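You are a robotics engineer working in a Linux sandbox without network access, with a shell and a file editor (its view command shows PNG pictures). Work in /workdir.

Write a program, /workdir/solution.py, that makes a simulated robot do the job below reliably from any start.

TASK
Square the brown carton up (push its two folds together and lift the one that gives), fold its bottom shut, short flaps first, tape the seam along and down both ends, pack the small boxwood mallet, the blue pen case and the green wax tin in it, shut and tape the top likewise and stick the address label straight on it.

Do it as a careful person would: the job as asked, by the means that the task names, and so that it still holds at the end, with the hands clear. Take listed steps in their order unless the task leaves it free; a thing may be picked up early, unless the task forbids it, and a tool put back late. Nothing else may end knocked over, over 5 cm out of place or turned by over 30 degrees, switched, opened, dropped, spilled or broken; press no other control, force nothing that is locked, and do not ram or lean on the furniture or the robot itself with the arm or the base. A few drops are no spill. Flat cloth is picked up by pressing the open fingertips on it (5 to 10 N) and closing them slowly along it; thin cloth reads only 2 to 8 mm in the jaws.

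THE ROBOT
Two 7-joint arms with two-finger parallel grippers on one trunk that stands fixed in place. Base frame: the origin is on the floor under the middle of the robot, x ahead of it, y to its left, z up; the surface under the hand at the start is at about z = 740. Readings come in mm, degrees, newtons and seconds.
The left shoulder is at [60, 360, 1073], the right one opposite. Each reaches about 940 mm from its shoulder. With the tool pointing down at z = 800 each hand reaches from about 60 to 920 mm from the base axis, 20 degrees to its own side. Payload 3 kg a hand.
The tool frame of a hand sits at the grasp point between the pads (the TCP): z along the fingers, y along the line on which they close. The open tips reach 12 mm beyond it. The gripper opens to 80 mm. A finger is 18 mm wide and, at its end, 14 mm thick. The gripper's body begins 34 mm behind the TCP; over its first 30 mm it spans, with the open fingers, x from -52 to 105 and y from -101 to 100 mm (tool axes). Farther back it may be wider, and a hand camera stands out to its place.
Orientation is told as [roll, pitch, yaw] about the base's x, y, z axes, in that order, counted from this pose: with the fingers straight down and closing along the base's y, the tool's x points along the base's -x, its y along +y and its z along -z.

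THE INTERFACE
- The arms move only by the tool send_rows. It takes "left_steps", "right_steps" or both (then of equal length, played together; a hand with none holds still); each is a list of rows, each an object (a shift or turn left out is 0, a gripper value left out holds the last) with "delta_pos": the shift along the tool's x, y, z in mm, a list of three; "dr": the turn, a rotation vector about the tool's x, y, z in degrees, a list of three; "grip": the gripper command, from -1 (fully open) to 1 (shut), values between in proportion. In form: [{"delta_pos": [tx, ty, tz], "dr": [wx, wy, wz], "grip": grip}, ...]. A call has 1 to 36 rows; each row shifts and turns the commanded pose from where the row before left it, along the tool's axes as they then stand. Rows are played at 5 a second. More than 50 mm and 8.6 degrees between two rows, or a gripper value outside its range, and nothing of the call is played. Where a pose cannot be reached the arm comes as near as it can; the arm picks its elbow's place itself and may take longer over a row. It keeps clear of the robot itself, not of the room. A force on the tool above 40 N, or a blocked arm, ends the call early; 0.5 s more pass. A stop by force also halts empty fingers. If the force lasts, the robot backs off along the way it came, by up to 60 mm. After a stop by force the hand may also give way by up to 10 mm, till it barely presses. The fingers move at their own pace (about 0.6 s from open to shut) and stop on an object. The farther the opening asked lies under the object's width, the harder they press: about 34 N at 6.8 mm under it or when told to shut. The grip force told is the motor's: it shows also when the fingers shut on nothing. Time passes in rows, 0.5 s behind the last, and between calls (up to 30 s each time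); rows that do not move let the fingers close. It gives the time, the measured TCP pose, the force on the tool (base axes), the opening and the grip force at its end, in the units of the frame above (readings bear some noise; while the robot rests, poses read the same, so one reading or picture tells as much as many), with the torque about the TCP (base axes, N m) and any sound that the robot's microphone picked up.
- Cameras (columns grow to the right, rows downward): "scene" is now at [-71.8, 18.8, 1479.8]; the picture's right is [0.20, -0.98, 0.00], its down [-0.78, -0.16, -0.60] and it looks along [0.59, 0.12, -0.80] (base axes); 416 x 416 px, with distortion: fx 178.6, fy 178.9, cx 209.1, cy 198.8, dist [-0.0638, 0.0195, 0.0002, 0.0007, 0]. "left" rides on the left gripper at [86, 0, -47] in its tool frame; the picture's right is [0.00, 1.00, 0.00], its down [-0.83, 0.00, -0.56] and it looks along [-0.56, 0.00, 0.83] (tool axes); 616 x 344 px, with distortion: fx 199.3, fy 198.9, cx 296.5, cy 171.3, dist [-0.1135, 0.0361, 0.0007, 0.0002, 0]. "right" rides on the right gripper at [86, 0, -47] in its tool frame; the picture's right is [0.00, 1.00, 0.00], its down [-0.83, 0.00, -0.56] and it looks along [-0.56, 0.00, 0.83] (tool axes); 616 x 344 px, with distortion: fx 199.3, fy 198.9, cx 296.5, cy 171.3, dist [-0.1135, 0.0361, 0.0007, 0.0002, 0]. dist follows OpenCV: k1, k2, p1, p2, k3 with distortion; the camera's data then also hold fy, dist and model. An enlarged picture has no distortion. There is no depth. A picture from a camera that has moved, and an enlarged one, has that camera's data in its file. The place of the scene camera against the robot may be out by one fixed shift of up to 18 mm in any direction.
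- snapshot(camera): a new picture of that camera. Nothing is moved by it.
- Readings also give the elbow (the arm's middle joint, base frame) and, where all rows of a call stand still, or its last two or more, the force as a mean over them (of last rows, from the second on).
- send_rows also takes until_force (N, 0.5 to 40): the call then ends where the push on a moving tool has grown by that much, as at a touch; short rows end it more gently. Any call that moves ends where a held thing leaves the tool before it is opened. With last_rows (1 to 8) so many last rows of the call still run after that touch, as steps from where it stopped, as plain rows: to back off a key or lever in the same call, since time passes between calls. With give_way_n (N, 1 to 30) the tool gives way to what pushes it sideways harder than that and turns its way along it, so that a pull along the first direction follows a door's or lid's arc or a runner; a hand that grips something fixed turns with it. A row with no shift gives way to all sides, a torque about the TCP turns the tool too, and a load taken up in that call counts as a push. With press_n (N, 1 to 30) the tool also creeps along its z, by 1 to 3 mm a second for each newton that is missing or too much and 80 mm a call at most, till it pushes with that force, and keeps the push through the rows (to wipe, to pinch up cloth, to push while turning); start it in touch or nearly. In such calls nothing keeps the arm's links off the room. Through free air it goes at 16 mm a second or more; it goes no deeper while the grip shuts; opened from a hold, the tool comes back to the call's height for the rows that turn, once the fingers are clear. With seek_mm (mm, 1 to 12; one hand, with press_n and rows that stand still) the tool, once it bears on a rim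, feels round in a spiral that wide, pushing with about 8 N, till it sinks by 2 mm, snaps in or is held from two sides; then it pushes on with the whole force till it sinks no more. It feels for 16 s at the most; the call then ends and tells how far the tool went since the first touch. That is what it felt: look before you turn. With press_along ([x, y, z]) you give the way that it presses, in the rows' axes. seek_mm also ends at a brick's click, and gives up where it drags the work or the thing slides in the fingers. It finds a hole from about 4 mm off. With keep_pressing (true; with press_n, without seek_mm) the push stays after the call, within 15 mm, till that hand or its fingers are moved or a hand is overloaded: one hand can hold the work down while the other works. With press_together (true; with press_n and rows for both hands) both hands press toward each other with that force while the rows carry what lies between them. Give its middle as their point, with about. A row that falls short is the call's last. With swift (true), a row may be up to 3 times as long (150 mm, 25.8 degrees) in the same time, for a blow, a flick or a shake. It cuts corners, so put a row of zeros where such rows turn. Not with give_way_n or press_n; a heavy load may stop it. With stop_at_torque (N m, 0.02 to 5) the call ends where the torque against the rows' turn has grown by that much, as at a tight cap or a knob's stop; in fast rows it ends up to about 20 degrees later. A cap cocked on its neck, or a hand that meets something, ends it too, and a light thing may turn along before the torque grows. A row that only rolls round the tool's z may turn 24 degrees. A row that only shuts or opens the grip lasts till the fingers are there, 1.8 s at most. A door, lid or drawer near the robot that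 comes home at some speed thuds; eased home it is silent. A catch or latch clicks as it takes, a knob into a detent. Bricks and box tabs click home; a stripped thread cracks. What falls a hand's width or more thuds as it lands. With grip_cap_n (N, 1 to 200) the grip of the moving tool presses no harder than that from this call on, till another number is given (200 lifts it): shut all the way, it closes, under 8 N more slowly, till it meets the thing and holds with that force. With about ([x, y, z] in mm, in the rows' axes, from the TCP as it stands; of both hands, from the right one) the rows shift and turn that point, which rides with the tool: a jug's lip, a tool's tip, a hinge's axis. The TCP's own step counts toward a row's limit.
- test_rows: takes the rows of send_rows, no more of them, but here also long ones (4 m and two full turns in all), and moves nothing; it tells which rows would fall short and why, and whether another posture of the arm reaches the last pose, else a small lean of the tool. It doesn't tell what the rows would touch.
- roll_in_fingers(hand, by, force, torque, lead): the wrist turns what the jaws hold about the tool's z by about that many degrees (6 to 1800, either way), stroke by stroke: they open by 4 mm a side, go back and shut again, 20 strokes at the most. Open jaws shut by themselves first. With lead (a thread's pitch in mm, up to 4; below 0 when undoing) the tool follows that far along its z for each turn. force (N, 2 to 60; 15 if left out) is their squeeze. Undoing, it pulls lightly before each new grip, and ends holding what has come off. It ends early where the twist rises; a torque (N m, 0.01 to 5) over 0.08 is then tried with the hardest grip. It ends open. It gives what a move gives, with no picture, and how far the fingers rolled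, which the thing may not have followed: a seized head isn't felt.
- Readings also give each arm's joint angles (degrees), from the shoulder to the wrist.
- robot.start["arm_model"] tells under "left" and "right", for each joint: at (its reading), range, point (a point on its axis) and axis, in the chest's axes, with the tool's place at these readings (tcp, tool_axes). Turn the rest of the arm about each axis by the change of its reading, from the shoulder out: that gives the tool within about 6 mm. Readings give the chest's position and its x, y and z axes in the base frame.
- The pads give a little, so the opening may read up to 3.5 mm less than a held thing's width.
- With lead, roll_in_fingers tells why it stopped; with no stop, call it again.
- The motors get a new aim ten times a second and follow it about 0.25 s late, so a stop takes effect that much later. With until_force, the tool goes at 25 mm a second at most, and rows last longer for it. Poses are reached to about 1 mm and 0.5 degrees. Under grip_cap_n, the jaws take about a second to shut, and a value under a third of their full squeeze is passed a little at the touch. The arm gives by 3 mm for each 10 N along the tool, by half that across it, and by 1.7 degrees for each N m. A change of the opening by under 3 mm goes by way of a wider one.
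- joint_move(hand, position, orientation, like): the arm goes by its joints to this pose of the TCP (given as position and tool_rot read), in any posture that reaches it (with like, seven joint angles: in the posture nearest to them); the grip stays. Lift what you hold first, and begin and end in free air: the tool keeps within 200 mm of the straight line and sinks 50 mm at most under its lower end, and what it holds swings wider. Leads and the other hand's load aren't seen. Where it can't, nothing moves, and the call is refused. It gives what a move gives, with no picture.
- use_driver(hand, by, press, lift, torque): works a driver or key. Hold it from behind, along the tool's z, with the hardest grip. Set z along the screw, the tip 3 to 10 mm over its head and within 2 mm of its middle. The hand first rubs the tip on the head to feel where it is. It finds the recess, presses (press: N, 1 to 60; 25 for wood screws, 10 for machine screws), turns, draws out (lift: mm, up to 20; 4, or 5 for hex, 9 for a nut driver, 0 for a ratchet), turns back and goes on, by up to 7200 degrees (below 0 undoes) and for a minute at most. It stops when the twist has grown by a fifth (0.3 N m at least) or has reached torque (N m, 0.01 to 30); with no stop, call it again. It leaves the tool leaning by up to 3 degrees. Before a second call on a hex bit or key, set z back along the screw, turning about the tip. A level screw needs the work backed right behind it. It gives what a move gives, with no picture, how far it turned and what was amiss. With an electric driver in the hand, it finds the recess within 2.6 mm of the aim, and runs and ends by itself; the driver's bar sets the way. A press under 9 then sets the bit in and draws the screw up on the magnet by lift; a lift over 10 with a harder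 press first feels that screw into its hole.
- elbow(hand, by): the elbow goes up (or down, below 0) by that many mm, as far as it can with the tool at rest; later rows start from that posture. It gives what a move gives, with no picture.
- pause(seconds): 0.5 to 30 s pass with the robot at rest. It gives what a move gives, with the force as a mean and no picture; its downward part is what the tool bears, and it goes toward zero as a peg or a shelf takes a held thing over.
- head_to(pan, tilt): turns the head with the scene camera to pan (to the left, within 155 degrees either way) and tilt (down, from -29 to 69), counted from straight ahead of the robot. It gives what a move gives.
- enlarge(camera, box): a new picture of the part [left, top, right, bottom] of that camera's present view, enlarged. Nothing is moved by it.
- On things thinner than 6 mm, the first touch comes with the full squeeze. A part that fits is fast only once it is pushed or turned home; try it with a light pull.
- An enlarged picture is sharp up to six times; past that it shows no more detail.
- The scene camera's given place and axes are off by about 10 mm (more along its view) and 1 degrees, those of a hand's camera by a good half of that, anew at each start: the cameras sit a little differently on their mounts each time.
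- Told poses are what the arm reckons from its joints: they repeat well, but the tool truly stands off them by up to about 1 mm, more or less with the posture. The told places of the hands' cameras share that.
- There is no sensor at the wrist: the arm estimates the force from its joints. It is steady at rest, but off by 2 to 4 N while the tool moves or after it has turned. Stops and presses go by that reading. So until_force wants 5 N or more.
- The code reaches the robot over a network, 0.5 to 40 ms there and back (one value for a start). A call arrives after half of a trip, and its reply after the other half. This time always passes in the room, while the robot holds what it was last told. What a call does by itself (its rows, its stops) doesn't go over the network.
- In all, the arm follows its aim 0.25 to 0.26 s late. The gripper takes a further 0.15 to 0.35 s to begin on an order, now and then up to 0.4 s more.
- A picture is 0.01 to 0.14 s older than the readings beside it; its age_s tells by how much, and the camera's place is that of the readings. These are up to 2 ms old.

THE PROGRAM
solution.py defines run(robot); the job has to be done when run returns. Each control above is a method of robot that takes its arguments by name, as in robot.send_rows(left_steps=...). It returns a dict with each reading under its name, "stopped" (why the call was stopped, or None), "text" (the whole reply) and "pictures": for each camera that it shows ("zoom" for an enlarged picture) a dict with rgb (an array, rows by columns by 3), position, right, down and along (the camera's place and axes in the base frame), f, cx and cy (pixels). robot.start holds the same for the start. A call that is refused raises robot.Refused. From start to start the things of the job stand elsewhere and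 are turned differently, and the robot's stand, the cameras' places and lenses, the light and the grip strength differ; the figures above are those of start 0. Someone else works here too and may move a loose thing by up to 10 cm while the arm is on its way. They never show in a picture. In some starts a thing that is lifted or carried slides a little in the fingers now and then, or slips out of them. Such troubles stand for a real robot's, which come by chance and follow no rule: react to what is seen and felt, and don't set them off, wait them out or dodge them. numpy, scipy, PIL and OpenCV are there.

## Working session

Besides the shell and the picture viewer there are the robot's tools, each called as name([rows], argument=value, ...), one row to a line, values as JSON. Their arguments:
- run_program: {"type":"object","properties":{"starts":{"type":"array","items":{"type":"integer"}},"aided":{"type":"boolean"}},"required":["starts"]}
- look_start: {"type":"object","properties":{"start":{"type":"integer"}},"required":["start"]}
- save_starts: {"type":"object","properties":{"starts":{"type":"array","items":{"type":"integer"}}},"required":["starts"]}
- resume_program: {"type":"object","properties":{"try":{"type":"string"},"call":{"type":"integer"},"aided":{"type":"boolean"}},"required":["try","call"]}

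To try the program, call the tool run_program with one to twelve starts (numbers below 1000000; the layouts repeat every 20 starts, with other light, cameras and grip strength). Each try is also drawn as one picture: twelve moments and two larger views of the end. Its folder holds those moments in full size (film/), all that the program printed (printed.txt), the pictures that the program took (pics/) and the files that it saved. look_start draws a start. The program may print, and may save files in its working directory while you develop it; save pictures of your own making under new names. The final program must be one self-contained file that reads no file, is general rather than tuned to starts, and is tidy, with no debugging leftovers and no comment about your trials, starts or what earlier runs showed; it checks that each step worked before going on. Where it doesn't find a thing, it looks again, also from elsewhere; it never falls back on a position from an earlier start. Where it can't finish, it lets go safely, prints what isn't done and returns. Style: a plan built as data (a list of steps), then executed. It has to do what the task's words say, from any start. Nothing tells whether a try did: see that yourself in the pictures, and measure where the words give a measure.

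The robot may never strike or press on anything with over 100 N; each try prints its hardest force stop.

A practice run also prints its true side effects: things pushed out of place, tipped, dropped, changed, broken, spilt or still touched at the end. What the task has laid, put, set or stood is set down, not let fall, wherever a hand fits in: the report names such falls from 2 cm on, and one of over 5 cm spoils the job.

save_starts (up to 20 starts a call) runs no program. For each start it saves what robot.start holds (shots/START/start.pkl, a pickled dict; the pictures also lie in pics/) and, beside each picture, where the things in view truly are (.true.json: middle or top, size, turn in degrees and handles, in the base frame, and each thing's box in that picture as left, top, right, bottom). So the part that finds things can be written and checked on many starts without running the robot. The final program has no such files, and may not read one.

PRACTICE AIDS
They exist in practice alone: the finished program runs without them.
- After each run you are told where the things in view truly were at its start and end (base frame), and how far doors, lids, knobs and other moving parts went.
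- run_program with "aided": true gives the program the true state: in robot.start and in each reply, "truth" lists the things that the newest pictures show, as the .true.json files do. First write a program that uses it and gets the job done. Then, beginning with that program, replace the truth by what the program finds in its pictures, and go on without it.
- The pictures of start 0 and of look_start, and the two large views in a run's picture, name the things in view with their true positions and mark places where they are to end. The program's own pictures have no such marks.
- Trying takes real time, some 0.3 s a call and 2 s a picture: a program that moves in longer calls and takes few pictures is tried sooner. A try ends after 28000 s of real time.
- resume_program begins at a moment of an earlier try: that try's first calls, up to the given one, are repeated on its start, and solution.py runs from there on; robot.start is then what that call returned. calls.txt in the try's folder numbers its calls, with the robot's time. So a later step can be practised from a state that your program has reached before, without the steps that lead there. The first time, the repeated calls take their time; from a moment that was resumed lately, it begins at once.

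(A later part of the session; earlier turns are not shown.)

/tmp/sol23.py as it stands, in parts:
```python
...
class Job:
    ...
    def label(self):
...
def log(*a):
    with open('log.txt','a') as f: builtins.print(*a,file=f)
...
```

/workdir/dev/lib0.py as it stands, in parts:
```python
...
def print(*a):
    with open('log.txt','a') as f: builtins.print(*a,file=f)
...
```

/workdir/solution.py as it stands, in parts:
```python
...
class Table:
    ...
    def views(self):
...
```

run_program(starts=[1,5,9,10,19,4], aided=true)

```text
start 1: the program ran to its end; ended at 49 s after 37 calls; force stops 0; side effects: order label is still touched; picture: runs/090_start1/film.png
truly, at the start (base frame, mm): brown carton middle [558.0, -3.0, 742.0], turned -95.0 degrees; small boxwood mallet middle [490.0, 254.0, 765.0], turned -1.0 degrees; brown carton inside top [514.0, 1.0, 828.0], turned -95.0 degrees; blue pen case middle [696.0, 211.0, 752.0], turned -95.0 degrees; green wax tin middle [611.0, 173.0, 752.0], turned -71.0 degrees; address label middle [826.0, 132.0, 815.0], turned -80.0 degrees; brown carton back wall middle [543.0, -173.0, 752.0], turned to 178.0 degrees (shut 90.0, open 0.0); brown carton back bottom flap middle [450.0, -164.0, 752.0], turned to 0.0 degrees (shut 90.0, open 0.0); brown carton back top flap middle [637.0, -181.0, 752.0], turned to 0.0 degrees (shut 90.0, open 0.0); brown carton front bottom flap middle [465.0, 5.0, 742.0], turned to 0.0 degrees (shut 90.0, open 0.0); brown carton left wall middle [561.0, 32.0, 749.0], turned to 2.0 degrees (shut 90.0, open 0.0); brown carton left bottom flap middle [472.0, 40.0, 749.0], turned to 0.0 degrees (shut 90.0, open 0.0); brown carton front top flap middle [652.0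, -12.0, 742.0], turned to 0.0 degrees (shut 90.0, open 0.0); brown carton left top flap middle [651.0, 24.0, 749.0], turned to 0.0 degrees (shut 90.0, open 0.0); blue tape gun middle [710.0, -427.0, 769.0], turned 10.0 degrees
truly, at the end (base frame, mm): brown carton middle [558.0, -3.0, 742.0], turned -95.0 degrees; small boxwood mallet middle [490.0, 254.0, 765.0], turned -1.0 degrees; brown carton inside top [513.0, 1.0, 828.0], turned -95.0 degrees; blue pen case middle [696.0, 211.0, 752.0], turned -95.0 degrees; green wax tin middle [611.0, 173.0, 752.0], turned -71.0 degrees; address label middle [561.0, 16.0, 751.0], turned -90.0 degrees; brown carton left top flap middle [651.0, 24.0, 748.0], turned to 0.2 degrees (shut 90.0, open 0.0); brown carton left wall middle [561.0, 32.0, 749.0], turned to 2.0 degrees (shut 90.0, open 0.0); brown carton front top flap middle [651.0, -11.0, 742.0], turned to 0.1 degrees (shut 90.0, open 0.0); brown carton left bottom flap middle [471.0, 40.0, 748.0], turned to 0.3 degrees (shut 90.0, open 0.0); brown carton front bottom flap middle [464.0, 5.0, 742.0], turned to -0.0 degrees (shut 90.0, open 0.0); brown carton back top flap middle [637.0, -180.0, 751.0], turned to 0.0 degrees (shut 90.0, open 0.0); brown carton back wall middle [543.0, -172.0, 752.0], turned to 178.0 degrees (shut 90.0, open 0.0); brown carton back bottom flap middle [450.0, -164.0, 752.0], turned to 0.0 degrees (shut 90.0, open 0.0); label feeder middle [852.0, 137.0, 777.0], turned -80.0 degrees
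truly, parts that move: brown carton back wall turns from 90 (shut) to 0 (open) degrees: 178 at the start, 178 to 178 on the way, 178 at the end; brown carton back bottom flap turns from 90 (shut) to 0 (open) degrees: 0 at the start, 0 to 0 on the way, 0 at the end; brown carton back top flap turns from 90 (shut) to 0 (open) degrees: 0 at the start, 0 to 0 on the way, 0 at the end; brown carton front bottom flap turns from 90 (shut) to 0 (open) degrees: 0 at the start, 0 to 0 on the way, -0 at the end; brown carton left wall turns from 90 (shut) to 0 (open) degrees: 2 at the start, 2 to 2 on the way, 2 at the end; brown carton left bottom flap turns from 90 (shut) to 0 (open) degrees: 0 at the start, 0 to 0.3 on the way, 0.3 at the end; brown carton front top flap turns from 90 (shut) to 0 (open) degrees: 0 at the start, 0 to 0.1 on the way, 0.1 at the end; brown carton left top flap turns from 90 (shut) to 0 (open) degrees: 0 at the start, 0 to 0.3 on the way, 0.2 at the end

start 5: the program ran to its end; ended at 50 s after 37 calls; force stops 0; side effects: order label is still touched; picture: runs/090_start5/film.png
truly, at the start (base frame, mm): brown carton middle [561.0, -48.0, 742.0], turned -106.0 degrees; small boxwood mallet middle [375.0, 287.0, 765.0], turned 3.0 degrees; brown carton inside top [519.0, -35.0, 828.0], turned -106.0 degrees; blue pen case middle [613.0, 202.0, 752.0], turned 44.0 degrees; green wax tin middle [481.0, 262.0, 752.0], turned 55.0 degrees; address label middle [742.0, 199.0, 815.0], turned -77.0 degrees; brown carton front bottom flap middle [471.0, -21.0, 742.0], turned to 0.0 degrees (shut 90.0, open 0.0); brown carton left bottom flap middle [485.0, 11.0, 749.0], turned to 0.0 degrees (shut 90.0, open 0.0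); brown carton back bottom flap middle [423.0, -184.0, 752.0], turned to 0.0 degrees (shut 90.0, open 0.0); label feeder middle [767.0, 204.0, 777.0], turned -77.0 degrees; brown carton left wall middle [571.0, -14.0, 749.0], turned to 2.0 degrees (shut 90.0, open 0.0); brown carton back wall middle [513.0, -211.0, 752.0], turned to 178.0 degrees (shut 90.0, open 0.0); brown carton left top flap middle [658.0, -39.0, 749.0], turned to 0.0 degrees (shut 90.0, open 0.0); brown carton front top flap middle [651.0, -74.0, 742.0], turned to 0.0 degrees (shut 90.0, open 0.0); brown carton back top flap middle [603.0, -237.0, 752.0], turned to 0.0 degrees (shut 90.0, open 0.0)
truly, at the end (base frame, mm): brown carton middle [562.0, -48.0, 742.0], turned -107.0 degrees; small boxwood mallet middle [375.0, 287.0, 765.0], turned 3.0 degrees; brown carton inside top [519.0, -35.0, 828.0], turned -107.0 degrees; blue pen case middle [613.0, 202.0, 752.0], turned 44.0 degrees; green wax tin middle [481.0, 262.0, 752.0], turned 55.0 degrees; address label middle [564.0, -27.0, 752.0], turned -90.0 degrees; brown carton left wall middle [572.0, -14.0, 749.0], turned to 2.0 degrees (shut 90.0, open 0.0); brown carton left top flap middle [658.0, -40.0, 748.0], turned to 0.0 degrees (shut 90.0, open 0.0); brown carton front top flap middle [652.0, -75.0, 742.0], turned to 0.1 degrees (shut 90.0, open 0.0); brown carton left bottom flap middle [486.0, 11.0, 749.0], turned to 0.0 degrees (shut 90.0, open 0.0); brown carton front bottom flap middle [472.0, -21.0, 742.0], turned to 0.0 degrees (shut 90.0, open 0.0); brown carton back wall middle [514.0, -211.0, 752.0], turned to 178.0 degrees (shut 90.0, open 0.0); brown carton back top flap middle [604.0, -237.0, 752.0], turned to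 0.0 degrees (shut 90.0, open 0.0); brown carton back bottom flap middle [424.0, -184.0, 752.0], turned to 0.0 degrees (shut 90.0, open 0.0); label feeder middle [767.0, 204.0, 777.0], turned -77.0 degrees; leaflet middle [856.0, -318.0, 873.0], turned -93.0 degrees
truly, parts that move: brown carton front bottom flap turns from 90 (shut) to 0 (open) degrees: 0 at the start, 0 to 0 on the way, 0 at the end; brown carton left bottom flap turns from 90 (shut) to 0 (open) degrees: 0 at the start, 0 to 0 on the way, 0 at the end; brown carton back bottom flap turns from 90 (shut) to 0 (open) degrees: 0 at the start, 0 to 0 on the way, 0 at the end; brown carton left wall turns from 90 (shut) to 0 (open) degrees: 2 at the start, 2 to 2 on the way, 2 at the end; brown carton back wall turns from 90 (shut) to 0 (open) degrees: 178 at the start, 178 to 178 on the way, 178 at the end; brown carton left top flap turns from 90 (shut) to 0 (open) degrees: 0 at the start, 0 to 0 on the way, 0 at the end; brown carton front top flap turns from 90 (shut) to 0 (open) degrees: 0 at the start, 0 to 0.1 on the way, 0.1 at the end; brown carton back top flap turns from 90 (shut) to 0 (open) degrees: 0 at the start, 0 to 0 on the way, 0 at the end

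start 9: the program ran to its end; ended at 47 s after 37 calls; force stops 0; side effects: order label is still touched; picture: runs/090_start9/film.png
truly, at the start (base frame, mm): brown carton middle [556.0, -30.0, 742.0], turned -75.0 degrees; small boxwood mallet middle [493.0, 267.0, 765.0], turned 9.0 degrees; brown carton inside top [513.0, -42.0, 828.0], turned -75.0 degrees; blue pen case middle [651.0, 303.0, 752.0], turned -86.0 degrees; green wax tin middle [608.0, 169.0, 752.0], turned 84.0 degrees; address label middle [751.0, 279.0, 815.0], turned -61.0 degrees; brown carton left bottom flap middle [460.0, -20.0, 749.0], turned to 0.0 degrees (shut 90.0, open 0.0); brown carton front bottom flap middle [465.0, -55.0, 742.0], turned to 0.0 degrees (shut 90.0, open 0.0); brown carton left wall middle [547.0, 4.0, 749.0], turned to 2.0 degrees (shut 90.0, open 0.0); brown carton back bottom flap middle [510.0, -219.0, 752.0], turned to 0.0 degrees (shut 90.0, open 0.0); brown carton back wall middle [600.0, -194.0, 752.0], turned to 178.0 degrees (shut 90.0, open 0.0); brown carton left top flap middle [633.0, 27.0, 749.0], turned to 0.0 degrees (shut 90.0, open 0.0); brown carton front top flap middle [646.0, -6.0, 742.0], turned to 0.0 degrees (shut 90.0, open 0.0); brown carton back top flap middle [691.0, -170.0, 752.0], turned to 0.0 degrees (shut 90.0, open 0.0)
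truly, at the end (base frame, mm): brown carton middle [556.0, -30.0, 742.0], turned -75.0 degrees; small boxwood mallet middle [493.0, 267.0, 765.0], turned 9.0 degrees; brown carton inside top [513.0, -42.0, 828.0], turned -75.0 degrees; blue pen case middle [651.0, 303.0, 752.0], turned -86.0 degrees; green wax tin middle [632.0, 181.0, 752.0], turned 83.0 degrees; address label middle [561.0, -8.0, 751.0], turned -90.0 degrees; brown carton front top flap middle [647.0, -6.0, 742.0], turned to 0.0 degrees (shut 90.0, open 0.0); brown carton left top flap middle [634.0, 27.0, 748.0], turned to 0.2 degrees (shut 90.0, open 0.0); brown carton left wall middle [547.0, 4.0, 749.0], turned to 2.0 degrees (shut 90.0, open 0.0); brown carton left bottom flap middle [460.0, -20.0, 749.0], turned to 0.0 degrees (shut 90.0, open 0.0); brown carton front bottom flap middle [466.0, -55.0, 742.0], turned to 0.0 degrees (shut 90.0, open 0.0); brown carton back top flap middle [691.0, -170.0, 752.0], turned to 0.0 degrees (shut 90.0, open 0.0); brown carton back wall middle [601.0, -194.0, 752.0], turned to 178.0 degrees (shut 90.0, open 0.0); brown carton back bottom flap middle [510.0, -219.0, 752.0], turned to 0.0 degrees (shut 90.0, open 0.0); label feeder middle [773.0, 291.0, 777.0], turned -61.0 degrees; blue tape gun middle [695.0, -416.0, 769.0], turned 29.0 degrees
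truly, parts that move: brown carton left bottom flap turns from 90 (shut) to 0 (open) degrees: 0 at the start, 0 to 0 on the way, 0 at the end; brown carton front bottom flap turns from 90 (shut) to 0 (open) degrees: 0 at the start, 0 to 0 on the way, 0 at the end; brown carton left wall turns from 90 (shut) to 0 (open) degrees: 2 at the start, 2 to 2 on the way, 2 at the end; brown carton back bottom flap turns from 90 (shut) to 0 (open) degrees: 0 at the start, 0 to 0 on the way, 0 at the end; brown carton back wall turns from 90 (shut) to 0 (open) degrees: 178 at the start, 178 to 178 on the way, 178 at the end; brown carton left top flap turns from 90 (shut) to 0 (open) degrees: 0 at the start, 0 to 0.3 on the way, 0.2 at the end; brown carton front top flap turns from 90 (shut) to 0 (open) degrees: 0 at the start, 0 to 0 on the way, 0 at the end; brown carton back top flap turns from 90 (shut) to 0 (open) degrees: 0 at the start, 0 to 0 on the way, 0 at the end

start 10: the program ran to its end; ended at 45 s after 23 calls; force stops 0; side effects: order label is still touched; picture: runs/090_start10/film.png
truly, at the start (base frame, mm): small boxwood mallet middle [481.0, 267.0, 765.0], turned 6.0 degrees; brown carton inside top [564.0, 3.0, 828.0], turned -108.0 degrees; blue pen case middle [679.0, 175.0, 752.0], turned -178.0 degrees; green wax tin middle [629.0, 290.0, 752.0], turned 8.0 degrees; address label middle [831.0, 202.0, 815.0], turned -117.0 degrees; brown carton back wall middle [554.0, -172.0, 752.0], turned to 178.0 degrees (shut 90.0, open 0.0); brown carton back bottom flap middle [465.0, -143.0, 752.0], turned to 0.0 degrees (shut 90.0, open 0.0); brown carton back top flap middle [643.0, -201.0, 752.0], turned to 0.0 degrees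 (shut 90.0, open 0.0); brown carton front bottom flap middle [518.0, 19.0, 742.0], turned to 0.0 degrees (shut 90.0, open 0.0); brown carton left wall middle [618.0, 23.0, 749.0], turned to 2.0 degrees (shut 90.0, open 0.0); brown carton front top flap middle [696.0, -40.0, 742.0], turned to 0.0 degrees (shut 90.0, open 0.0); brown carton left bottom flap middle [532.0, 51.0, 749.0], turned to 0.0 degrees (shut 90.0, open 0.0); brown carton left top flap middle [703.0, -5.0, 749.0], turned to 0.0 degrees (shut 90.0, open 0.0); blue tape gun middle [660.0, -397.0, 769.0], turned 22.0 degrees
truly, at the end (base frame, mm): small boxwood mallet middle [481.0, 267.0, 765.0], turned 6.0 degrees; brown carton inside top [565.0, 3.0, 828.0], turned -108.0 degrees; blue pen case middle [679.0, 175.0, 752.0], turned -178.0 degrees; green wax tin middle [629.0, 290.0, 752.0], turned 8.0 degrees; address label middle [570.0, 12.0, 773.0], turned -90.0 degrees; brown carton left wall middle [618.0, 22.0, 749.0], turned to 2.0 degrees (shut 90.0, open 0.0); brown carton front bottom flap middle [518.0, 19.0, 742.0], turned to 0.0 degrees (shut 90.0, open 0.0); brown carton left bottom flap middle [533.0, 51.0, 749.0], turned to 0.0 degrees (shut 90.0, open 0.0); brown carton left top flap middle [704.0, -6.0, 749.0], turned to 0.0 degrees (shut 90.0, open 0.0); brown carton front top flap middle [696.0, -41.0, 742.0], turned to 0.0 degrees (shut 90.0, open 0.0); brown carton back bottom flap middle [465.0, -142.0, 752.0], turned to 0.0 degrees (shut 90.0, open 0.0); brown carton back wall middle [554.0, -172.0, 752.0], turned to 178.0 degrees (shut 90.0, open 0.0); brown carton back top flap middle [643.0, -202.0, 752.0], turned to 0.0 degrees (shut 90.0, open 0.0); label feeder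 middle [855.0, 191.0, 777.0], turned -117.0 degrees; blue tape gun middle [660.0, -397.0, 769.0], turned 22.0 degrees
truly, parts that move: brown carton back wall turns from 90 (shut) to 0 (open) degrees: 178 at the start, 178 to 178 on the way, 178 at the end; brown carton back bottom flap turns from 90 (shut) to 0 (open) degrees: 0 at the start, 0 to 0 on the way, 0 at the end; brown carton back top flap turns from 90 (shut) to 0 (open) degrees: 0 at the start, 0 to 0 on the way, 0 at the end; brown carton front bottom flap turns from 90 (shut) to 0 (open) degrees: 0 at the start, 0 to 0 on the way, 0 at the end; brown carton left wall turns from 90 (shut) to 0 (open) degrees: 2 at the start, 2 to 2 on the way, 2 at the end; brown carton front top flap turns from 90 (shut) to 0 (open) degrees: 0 at the start, 0 to 0 on the way, 0 at the end; brown carton left bottom flap turns from 90 (shut) to 0 (open) degrees: 0 at the start, 0 to 0 on the way, 0 at the end; brown carton left top flap turns from 90 (shut) to 0 (open) degrees: 0 at the start, 0 to 0 on the way, 0 at the end

start 19: the program ran to its end; ended at 48 s after 37 calls; force stops 0; side effects: order label is still touched; picture: runs/090_start19/film.png
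truly, at the start (base frame, mm): brown carton middle [520.0, 6.0, 742.0], turned -72.0 degrees; small boxwood mallet middle [388.0, 268.0, 765.0], turned 6.0 degrees; brown carton inside top [478.0, -8.0, 828.0], turned -72.0 degrees; blue pen case middle [602.0, 282.0, 752.0], turned -88.0 degrees; green wax tin middle [509.0, 263.0, 752.0], turned 42.0 degrees; address label middle [696.0, 108.0, 815.0], turned -89.0 degrees; brown carton back top flap middle [663.0, -126.0, 752.0], turned to 0.0 degrees (shut 90.0, open 0.0); brown carton back wall middle [574.0, -155.0, 752.0], turned to 178.0 degrees (shut 90.0, open 0.0); leaflet middle [857.0, -205.0, 873.0], turned -93.0 degrees; brown carton front top flap middle [609.0, 36.0, 742.0], turned to 0.0 degrees (shut 90.0, open 0.0); brown carton back bottom flap middle [484.0, -184.0, 752.0], turned to 0.0 degrees (shut 90.0, open 0.0); brown carton left top flap middle [595.0, 68.0, 749.0], turned to 0.0 degrees (shut 90.0, open 0.0); label feeder middle [722.0, 108.0, 777.0], turned -89.0 degrees; brown carton left wall middle [509.0, 40.0, 749.0], turned to 2.0 degrees (shut 90.0, open 0.0); brown carton front bottom flap middle [431.0, -23.0, 742.0], turned to 0.0 degrees (shut 90.0, open 0.0); brown carton left bottom flap middle [424.0, 11.0, 749.0], turned to 0.0 degrees (shut 90.0, open 0.0)
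truly, at the end (base frame, mm): brown carton middle [519.0, 5.0, 742.0], turned -72.0 degrees; small boxwood mallet middle [388.0, 268.0, 765.0], turned 6.0 degrees; brown carton inside top [477.0, -9.0, 828.0], turned -72.0 degrees; blue pen case middle [602.0, 282.0, 752.0], turned -88.0 degrees; green wax tin middle [509.0, 263.0, 752.0], turned 42.0 degrees; address label middle [564.0, 28.0, 753.0], turned -91.0 degrees; brown carton front top flap middle [609.0, 35.0, 742.0], turned to 0.0 degrees (shut 90.0, open 0.0); brown carton left top flap middle [594.0, 67.0, 748.0], turned to 0.4 degrees (shut 90.0, open 0.0); brown carton left wall middle [508.0, 39.0, 749.0], turned to 2.0 degrees (shut 90.0, open 0.0); brown carton left bottom flap middle [423.0, 10.0, 749.0], turned to 0.0 degrees (shut 90.0, open 0.0); brown carton front bottom flap middle [430.0, -24.0, 742.0], turned to 0.0 degrees (shut 90.0, open 0.0); label feeder middle [722.0, 108.0, 777.0], turned -89.0 degrees; brown carton back top flap middle [662.0, -127.0, 752.0], turned to 0.0 degrees (shut 90.0, open 0.0); brown carton back wall middle [573.0, -156.0, 752.0], turned to 178.0 degrees (shut 90.0, open 0.0); brown carton back bottom flap middle [484.0, -186.0, 752.0], turned to 0.0 degrees (shut 90.0, open 0.0); leaflet middle [857.0, -205.0, 873.0], turned -93.0 degrees
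truly, parts that move: brown carton back top flap turns from 90 (shut) to 0 (open) degrees: 0 at the start, 0 to 0 on the way, 0 at the end; brown carton back wall turns from 90 (shut) to 0 (open) degrees: 178 at the start, 178 to 178 on the way, 178 at the end; brown carton front top flap turns from 90 (shut) to 0 (open) degrees: 0 at the start, 0 to 0 on the way, 0 at the end; brown carton back bottom flap turns from 90 (shut) to 0 (open) degrees: 0 at the start, 0 to 0 on the way, 0 at the end; brown carton left top flap turns from 90 (shut) to 0 (open) degrees: 0 at the start, 0 to 0.4 on the way, 0.4 at the end; brown carton left wall turns from 90 (shut) to 0 (open) degrees: 2 at the start, 2 to 2 on the way, 2 at the end; brown carton front bottom flap turns from 90 (shut) to 0 (open) degrees: 0 at the start, 0 to 0 on the way, 0 at the end; brown carton left bottom flap turns from 90 (shut) to 0 (open) degrees: 0 at the start, 0 to 0 on the way, 0 at the end

start 4: the program ran to its end; ended at 43 s after 22 calls; force stops 0; side effects: order label is still touched; picture: runs/090_start4/film.png
truly, at the start (base frame, mm): small boxwood mallet middle [491.0, 283.0, 765.0], turned -1.0 degrees; brown carton inside top [580.0, -44.0, 828.0], turned -84.0 degrees; blue pen case middle [682.0, 275.0, 752.0], turned -80.0 degrees; green wax tin middle [583.0, 259.0, 752.0], turned 130.0 degrees; address label middle [775.0, 293.0, 815.0], turned -102.0 degrees; brown carton left bottom flap middle [531.0, -14.0, 749.0], turned to 0.0 degrees (shut 90.0, open 0.0); brown carton front bottom flap middle [531.0, -50.0, 742.0], turned to 0.0 degrees (shut 90.0, open 0.0); brown carton left wall middle [620.0, -5.0, 749.0], turned to 2.0 degrees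 (shut 90.0, open 0.0); brown carton back bottom flap middle [549.0, -219.0, 752.0], turned to 0.0 degrees (shut 90.0, open 0.0); brown carton back wall middle [642.0, -209.0, 752.0], turned to 178.0 degrees (shut 90.0, open 0.0); brown carton left top flap middle [710.0, 5.0, 749.0], turned to 0.0 degrees (shut 90.0, open 0.0); brown carton back top flap middle [735.0, -199.0, 752.0], turned to 0.0 degrees (shut 90.0, open 0.0); label feeder middle [801.0, 287.0, 777.0], turned -102.0 degrees
truly, at the end (base frame, mm): small boxwood mallet middle [491.0, 283.0, 765.0], turned -1.0 degrees; brown carton inside top [578.0, -44.0, 828.0], turned -84.0 degrees; blue pen case middle [682.0, 275.0, 752.0], turned -80.0 degrees; green wax tin middle [583.0, 259.0, 752.0], turned 130.0 degrees; address label middle [573.0, -20.0, 771.0], turned -91.0 degrees; brown carton left wall middle [618.0, -4.0, 749.0], turned to 2.0 degrees (shut 90.0, open 0.0); brown carton left bottom flap middle [529.0, -13.0, 749.0], turned to 0.0 degrees (shut 90.0, open 0.0); brown carton front bottom flap middle [529.0, -49.0, 742.0], turned to 0.0 degrees (shut 90.0, open 0.0); brown carton left top flap middle [708.0, 5.0, 749.0], turned to 0.0 degrees (shut 90.0, open 0.0); brown carton front top flap middle [715.0, -29.0, 742.0], turned to 0.0 degrees (shut 90.0, open 0.0); brown carton back wall middle [640.0, -208.0, 752.0], turned to 178.0 degrees (shut 90.0, open 0.0); brown carton back bottom flap middle [546.0, -218.0, 752.0], turned to 0.0 degrees (shut 90.0, open 0.0); brown carton back top flap middle [733.0, -198.0, 752.0], turned to 0.0 degrees (shut 90.0, open 0.0); label feeder middle [800.0, 287.0, 777.0], turned -102.0 degrees; blue tape gun middle [696.0, -427.0, 769.0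], turned 12.0 degrees; leaflet middle [1010.0, -200.0, 873.0], turned -87.0 degrees
truly, parts that move: brown carton left bottom flap turns from 90 (shut) to 0 (open) degrees: 0 at the start, 0 to 0 on the way, 0 at the end; brown carton front bottom flap turns from 90 (shut) to 0 (open) degrees: 0 at the start, 0 to 0 on the way, 0 at the end; brown carton left wall turns from 90 (shut) to 0 (open) degrees: 2 at the start, 2 to 2 on the way, 2 at the end; brown carton back bottom flap turns from 90 (shut) to 0 (open) degrees: 0 at the start, 0 to 0 on the way, 0 at the end; brown carton back wall turns from 90 (shut) to 0 (open) degrees: 178 at the start, 178 to 178 on the way, 178 at the end; brown carton left top flap turns from 90 (shut) to 0 (open) degrees: 0 at the start, 0 to 0 on the way, 0 at the end; brown carton back top flap turns from 90 (shut) to 0 (open) degrees: 0 at the start, 0 to 0 on the way, 0 at the end; brown carton front top flap turns from 90 (shut) to 0 (open) degrees: 0 at the start, 0 to 0 on the way, 0 at the end
```

```bash
cd /workdir; for s in 1 5 9 10 19 4; do grep "^off\|   L\|FAIL" runs/090_start$s/log.txt | tr '\n' '|' | cut -c1-400; echo; done; python3 -c "
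import cv2,numpy as np
cv2.imwrite('view/l.png',np.vstack([i for i in [cv2.imread(f'runs/090_start{s}/label.png') for s in (1,5,9,10,19,4)] if i is not None]))"
```

```text
off -3 0|   L [10,44,34] 23 [-39,44,59] [558,-3,742]|   L [7,44,32] 29 [-39,44,59] [558,-3,742]|   L [5,44,28] 20 [-48,44,59] [558,-3,742]|   L [1,44,11] 2 [-57,44,59] [558,-3,742]|   L [1,44,11] 2 [-65,44,59] [558,-3,742]|   L [1,44,11] 2 [-83,103,85] [558,-3,742]|

off -5 0|   L [13,42,32] 20 [-38,43,58] [561,-48,742]|   L [10,42,30] 23 [-38,43,58] [562,-48,742]|   L [8,42,27] 19 [-46,43,59] [562,-48,742]|   L [4,42,12] 4 [-55,43,59] [562,-48,742]|   L [4,42,12] 4 [-64,42,59] [562,-48,742]|   L [4,42,12] 4 [-82,102,86] [562,-48,742]|

off -2 0|   L [10,44,35] 24 [-38,44,59] [556,-30,742]|   L [7,45,33] 33 [-39,44,59] [556,-30,742]|   L [5,45,29] 20 [-48,43,59] [556,-30,742]|   L [1,44,11] 2 [-57,43,58] [556,-30,742]|   L [1,44,11] 2 [-65,43,58] [556,-30,742]|   L [1,44,11] 2 [-83,103,86] [556,-30,742]|

off -3 1|FAIL crash KeyError('brown carton') ['_run:2150', 'shot:2143']|

off -5 1|   L [12,43,33] 18 [-38,44,58] [519,5,742]|   L [9,43,31] 23 [-38,44,58] [519,5,742]|   L [7,43,27] 17 [-47,44,56] [519,5,742]|   L [4,43,13] 6 [-55,44,54] [519,5,742]|   L [4,43,13] 5 [-65,44,52] [519,5,742]|   L [4,43,13] 5 [-83,105,85] [519,5,742]|

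off -7 1|FAIL crash KeyError('brown carton') ['_run:2150', 'shot:2143']|
[ WARN:0@0.044] global loadsave.cpp:275 findDecoder imread_('runs/090_start10/label.png'): can't open/read file: check file path/integrity
[ WARN:0@0.055] global loadsave.cpp:275 findDecoder imread_('runs/090_start4/label.png'): can't open/read file: check file path/integrity
```

```bash
cd /workdir && cat > /tmp/a.py <<'E'
import pickle,numpy as np,cv2,sys
exec(open('solution.py').read())
def load(p):
    o=[]
    with open(p,'rb') as f:
        while True:
            try:o.append(pickle.load(f))
            except EOFError: return o
H=[h for h in load('runs/086_start26/hand.pkl') if h['n']>680 and h['cam']=='left']
print([h['n'] for h in H])
V=load('runs/086_start26/views.pkl'); i=[k for k,v in enumerate(V) if 'lay_label' in v['fn']][0]
V2=load('runs/086_start25/views.pkl'); j=[k for k,v in enumerate(V2) if 'lay_label' in v['fn']][0]
ims=[cv2.resize(v['picture']['rgb'],(420,420)) for v in (V2[j],V[i])]+[cv2.resize(h['picture']['rgb'],(752,420)) for h in H[:1]]
cv2.imwrite('view/g.png',np.hstack(ims)[...,::-1])
E
python3 /tmp/a.py
```

```text
[707, 711]
```

View /workdir/view/g.png

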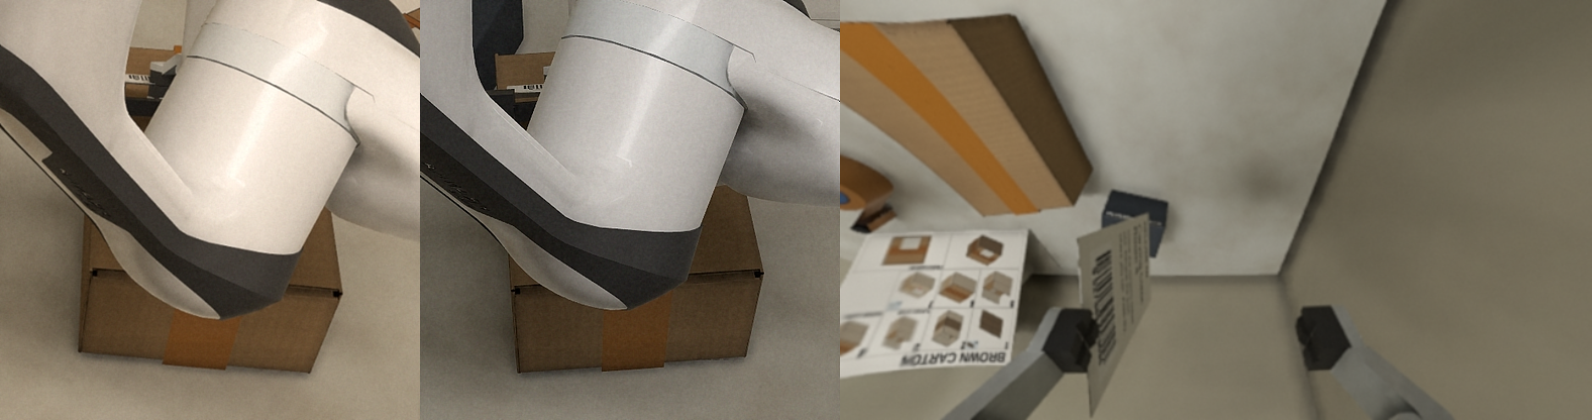

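```bash
cd /workdir && cat >> /tmp/a.py <<'E'
a=cv2.resize(H[0]['picture']['rgb'][200:344,140:300],None,fx=3,fy=3,interpolation=cv2.INTER_CUBIC)[...,::-1]
b=cv2.imread('runs/090_start5/label.png')[:,:960]; b=np.vstack([b,cv2.imread('runs/090_start9/label.png')[:,:960]]); b=cv2.resize(b,None,fx=1.2,fy=1.2)
cv2.imwrite('view/g.png',np.hstack([a,b]))
import json
for s in (20,21,24,25,26,30,32,35,37,39):
    R=[json.loads(l) for l in open(f'runs/086_start{s}/replies.jsonl')]
    ns=[int(l.split()[0]) for l in open(f'runs/086_start{s}/log.txt') if ' lay_label t' in l][0]
    print(s,[(R[n]['left_finger_gap'],R[n]['left_finger_force']) for n in range(ns-4,ns)],R[ns-4]['left_wrist_force'])
E
python3 /tmp/a.py
```

```text
[707, 711]
20 [(0.9, 35.6), (0.3, 36.0), (0.3, 36.1), (0.3, 35.7)] [2.1, 2.8, 23.1]
21 [(0.9, 30.9), (0.3, 31.0), (0.3, 30.3), (0.3, 30.6)] [1.5, -2.6, 20.7]
24 [(1.7, 30.5), (0.2, 30.1), (0.2, 29.8), (0.2, 30.4)] [-6.2, 3.8, 18.2]
25 [(4.0, 19.1), (0.4, 20.7), (0.4, 20.4), (0.4, 19.8)] [-3.7, 4.0, 13.9]
26 [(0.0, 32.0), (0.0, 31.4), (0.0, 32.1), (0.0, 31.3)] [-4.8, 0.3, 15.0]
30 [(0.8, 29.0), (0.2, 29.1), (0.2, 28.8), (0.2, 29.5)] [1.4, -3.1, 18.5]
32 [(0.9, 35.3), (0.3, 35.1), (0.3, 34.9), (0.3, 35.2)] [-3.8, -4.1, 22.0]
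35 [(2.7, 27.8), (0.3, 28.0), (0.3, 27.4), (0.3, 27.5)] [-10.9, 2.1, 20.8]
37 [(1.0, 32.3), (0.5, 31.7), (0.5, 32.4), (0.5, 32.1)] [-1.3, 5.3, 19.6]
39 [(0.3, 43.5), (0.3, 42.4), (0.3, 43.0), (0.3, 43.0)] [3.7, 3.2, 14.8]
```

View /workdir/view/g.png

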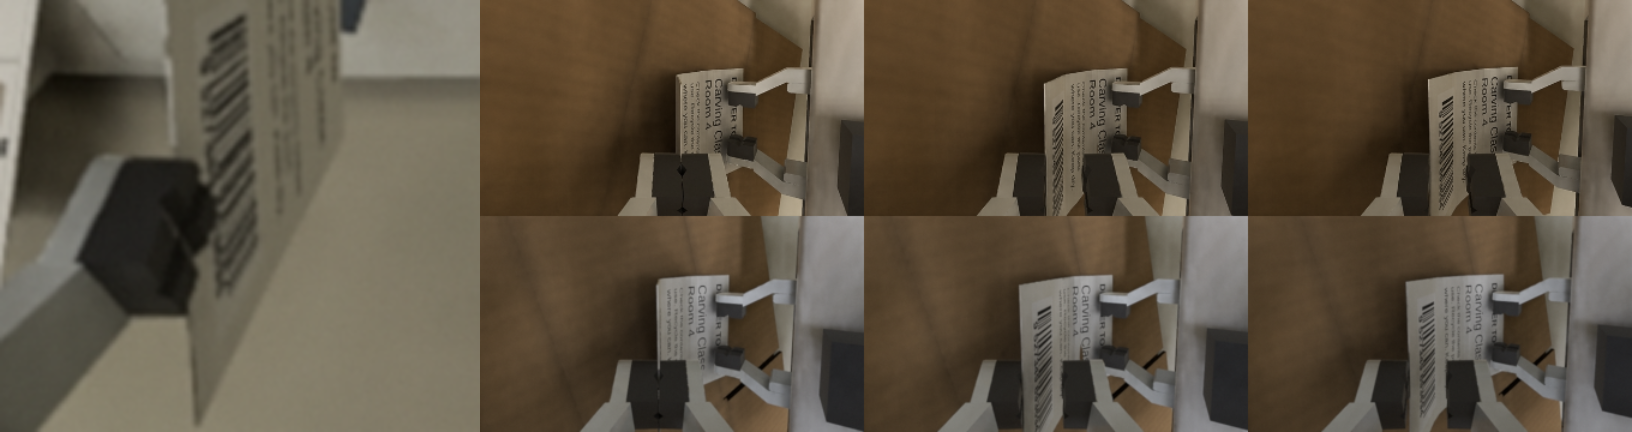

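```bash
cd /workdir && cat src/c2_square.py | sed -n 1,105p; sed -n '/== square/,/== stand/p' runs/086_start26/log.txt | grep -v " hover \| swing \| feel\|let_go" | sed 's/ \(lb\|lt\|fb\|ft\|bb\|bt\|rb\|rt\):-\?[0-9]*//g' | cut -c1-175 | tail -32
```

```text
# ---------------------------------------------------------------- squaring the carton up

# The flat carton's Place: its middle, x away from the bottom flaps. The right fold is the one that gives.
LEFT_FOLD, LONG_WALL, SHORT_WALL, TUBE = 205.0, 240.0, 170.0, 272.0
FLAT_ANGLE, CARRY_ANGLE, SQUARE_ENOUGH, OVERBEND = 2.2, 38.0, 81.0, 135.0


def tube_corners(angle):
    """The corners of the lying carton with its short walls raised by angle."""
    lower = cuboid((-TUBE / 2, TUBE / 2 + 3), (LEFT_FOLD + 2, LEFT_FOLD - LONG_WALL - 2), (0,))
    return np.vstack([lower, lower + vec(0, -SHORT_WALL * cos(angle), SHORT_WALL * sin(angle) + CARD)])


def at_left_fold(angle, off=0.0):
    """The left hand backs off as the wall comes up, to keep its body clear of it."""
    up = np.interp(angle, [56, 72], [0, 32])
    back = max(0, *(43 - (height + up) * cos(angle) / sin(angle) for height in (56, 94)))
    beside = np.interp(angle, [12, 30, 45, 60, 85, 94], [6, 9, 10, 14, 11, 10])
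    return Pose(vec(0, LEFT_FOLD + beside + back + off, 15.3 + up), tool_axes(Y), 60)


def at_right_fold(angle, off=0.0):
    """The right fingers lift their fold, which then nests between them and the palm to be pushed over.

    They lean away while they slide down, or the step above the pads would catch on the fold.
    """
    fold = vec(0, LEFT_FOLD - LONG_WALL - SHORT_WALL * cos(angle), 2 + SHORT_WALL * sin(angle))
    tilt = rot(X, -np.interp(angle, [72, 84, 90, 94, 117], [0, -12, -7, 0, 25]))
    normal = rot(X, 90 - angle) @ -Y if angle > 80 else tilt @ -Y
    beside = np.interp(angle, [12, 30], [-3, 2]) + off - min(normal @ tilt @ vec(0, 9, z) for z in (-12, 34))
    palm = min((tilt @ vec(0, y, z))[2] for y, z in ((10, 34), (20, 35), (52, 44)))
    z = np.interp(angle, [8, 20, 84, 91, 97, 108, 115], [41.5, 40.5, 40, 5, 1.5, 0, 1.7]) + (off if angle > 80 else 0) - palm
    y = (beside - normal[2] * z) / normal[1] + np.interp(angle, [97, 135], [0, 10])
    return Pose(fold + vec(0, y, z), tilt @ tool_axes(-Y), 60)


def at_fold(hand, angle, off=0.0):
    return (at_left_fold if hand == "left" else at_right_fold)(angle, off)


def slide_flat(arms, flat, way):
    """Presses the fingertips of both hands on the flat carton and leads it through the Places of way."""
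    def on(hand, place, height):
        R = rot(Y, forward) @ tool_axes(SIDE[hand] * Y, 14)
        return place.moved(yaw=-(way[0].yaw + way[-1].yaw) / 2)(Pose(vec(0, SIDE[hand] * 95, 14 + 0.45 * forward + height), R, 30))

    forward = np.interp(min(flat.x, way[-1].x), [360, 480], [18, 0])   # keeps the wrists bent close to the trunk
    hover(arms, 160, **{hand: on(hand, flat, 0) for hand in HANDS})
    arms.move(*(on(hand, flat, 40) for hand in HANDS))
    flat.confirm()
    heights = {hand: 9 + feel(arms, hand, on(hand, flat, 9), 4) for hand in HANDS}
    arms.move(*([on(hand, place, heights[hand]) for place in way] for hand in HANDS), step=10)
    arms.move(*(on(hand, way[-1], 100) for hand in HANDS))


def squeeze(arms, place):
    """How hard the hands push toward each other across place."""
    return (arms.force("left") - arms.force("right")) @ place.R[:, 1] / 2


def open_flat(arms, flat, angle, lying):
    """Pushes the folds together, lifts the right one from angle and carries the half-open carton to lying."""
    hover(arms, 110 + SHORT_WALL * sin(angle), **{hand: flat(at_fold(hand, angle, 12)) for hand in HANDS})
    both(arms, flat, lambda hand: [at_fold(hand, angle, 12).plus(20 * Z)], step=25)
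    flat.confirm()
    both(arms, flat, lambda hand: [at_fold(hand, angle, 12)], step=7, dwell=3)
    free, press = squeeze(arms, flat), 0.0
    angles = sweep(angle + 2.4, max(angle + 4, CARRY_ANGLE), 1.5)
    both(arms, flat, lambda hand: [at_fold(hand, angle), at_fold(hand, angles[0])], step=2, dwell=2)
    while angle < 6 and press < 15 and squeeze(arms, flat) - free < 24:
        press += 1.5
        both(arms, flat, lambda hand: [at_fold(hand, angles[0], -press)], dwell=2)

    def lifting(hand):
        return [at_fold(hand, a, np.interp(a, [6, 14], [-press, 0])) for a in angles]

    both(arms, flat, lifting, dwell=2)
    if squeeze(arms, flat) - free > 14:
        both(arms, flat, lambda hand: lifting(hand)[::-1] + [at_fold(hand, angle), at_fold(hand, angle, 12)])
        raise Failed("the carton tips up instead of opening")
    arms.move(*([flat.toward(lying, share)(at_fold(hand, angles[-1])) for share in sweep(0, 1, 0.2)] for hand in HANDS), step=8)
    return angles[-1]


def overbend(arms, lying, angle):
    """Raises the walls from angle to well past square, so that they spring back to square."""
    free, down = arms.force("right")[2], 0.0
    both(arms, lying, lambda hand: [at_fold(hand, a) for a in (*sweep(angle, 82, 3), *sweep(84, 94, 0.7))], dwell=2)
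    while down < 8 and arms.force("right")[2] - free < 10:   # pins the carton to the table
        down += 1
        arms.go("right", lying(at_right_fold(94)).plus(-down * Z), dwell=2)
    arms.go("left", [lying(at_left_fold(94, off)).plus(up * Z) for off, up in ((6, 0), (10, 60), (60, 160), (160, 220))])
    arms.go("right", [lying(at_right_fold(a)).plus(-np.interp(a, [94, 100, 125], [down, 0.6 * down, 0]) * Z)
                      for a in sweep(95, OVERBEND, 1.5)], dwell=2)
    arms.wait(22)
    arms.go("right", [lying(at_right_fold(a, np.interp(a, [100, 135], [7, 0]))) for a in sweep(133, 94, 3)])
    arms.go("right", [lying(at_right_fold(94, 7).plus(vec(0, y, z))) for y, z in ((-20, 5), (-40, 10), (-50, 80))], step=15)


def stood_up(lying):
    return lying.moved(21, LEFT_FOLD - LONG_WALL / 2, 90)


171 open_flat t281 l[483,86,774] F[0,1,0] g60 r[477,-364,773] F[-1,-1,0] g60 
  confirm taped card [0.1,-0.0,0.0] 0.82
173 open_flat t283 l[482,86,754] F[0,1,0] g60 r[477,-364,753] F[0,-1,-1] g60 
174 open_flat t286 l[483,74,754] F[1,3,0] g60 r[477,-353,760] F[1,-6,-2] g60 C[480,-54,744]y-92t1 
175 open_flat t287 l[483,74,754] F[1,5,0] g60 r[478,-352,760] F[2,-9,-1] g60 C[481,-54,744]y-91t1 
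176 open_flat t288 l[483,74,754] F[0,8,1] g60 r[478,-352,760] F[2,-12,-2] g60 
177 open_flat t289 l[482,74,754] F[0,13,2] g60 r[478,-352,760] F[2,-17,-2] g60 
178 open_flat t290 l[483,74,754] F[-2,16,3] g60 r[478,-352,760] F[2,-20,-1] g60 C[481,-54,742]y-91t0 lw:4 
179 open_flat t292 l[483,74,754] F[0,20,4] g60 r[478,-352,760] F[2,-22,0] g60 C[480,-54,742]y-91t0 
180 open_flat t293 l[483,74,754] F[0,23,5] g60 r[478,-351,761] F[1,-27,0] g60 C[481,-53,742]y-91t0 
181 open_flat t294 l[483,74,754] F[-1,27,6] g60 r[478,-351,760] F[1,-31,0] g60 
182 open_flat t300 l[482,78,754] F[1,6,0] g60 r[478,-322,855] F[1,-6,-1] g60 C[480,-51,747]y-92t3 lw:32 
183 open_flat t301 l[489,77,754] F[0,4,0] g60 r[491,-322,855] F[-2,-5,-2] g60 C[489,-52,746]y-91t2 lw:33 
184 overbend t307 l[492,123,786] F[1,1,0] g60 r[494,-192,904] F[1,-2,-1] g60 C[490,-40,749]y-90t3 lw:79 stopped in row 28 (right hand): the force on the tool passed its limit 
FAIL square the carton up Failed('stopped in row 28 (right hand): the force on the tool passed its limit at 42 N (the readings are from after the stop); the commanded pose is 
  tube (497,-54,3) 19 0.9
194 open_flat t325 l[483,170,775] F[1,0,0] g60 r[510,-270,823] F[0,-1,-1] g60 
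  confirm taped card [0.2,-0.0,0.1] 0.80
196 open_flat t328 l[483,169,758] F[1,1,8] g60 r[509,-270,803] F[0,-1,-1] g60 
197 open_flat t331 l[484,158,757] F[1,4,7] g60 r[509,-258,810] F[1,-6,0] g60 C[492,29,742]y-87t0 lw:22 
198 open_flat t334 l[483,160,758] F[1,3,7] g60 r[507,-234,854] F[1,-3,-2] g60 lw:39 
199 open_flat t338 l[489,75,755] F[1,3,-1] g60 r[489,-320,854] F[-1,-2,-2] g60 C[488,-55,742]y-90t0 lw:37 
200 overbend t345 l[490,128,788] F[0,5,0] g60 r[490,-178,882] F[0,-10,4] g60 C[488,-50,742]y-90t0 lw:92 
201 overbend t346 r[490,-178,882] F[-2,-9,6] g60 
202 overbend t348 r[490,-177,882] F[-3,-10,9] g60 
203 overbend t350 l[490,285,1009] F[2,-1,0] g60 rF[1,-3,5] lw:93 
204 overbend t356 r[492,-83,851] F[-1,-7,11] g60 C[489,-47,742]y-88t0 lw:135 
205 overbend t379 rF[0,-6,7] C[488,-44,742]y-88t0 
206 overbend t382 r[489,-184,888] F[0,-2,-2] g60 lw:94 
207 overbend t385 r[489,-234,968] F[0,-4,-2] g60 
  tube (491,-130,2) 94 0.84
== stand the carton on its top
```

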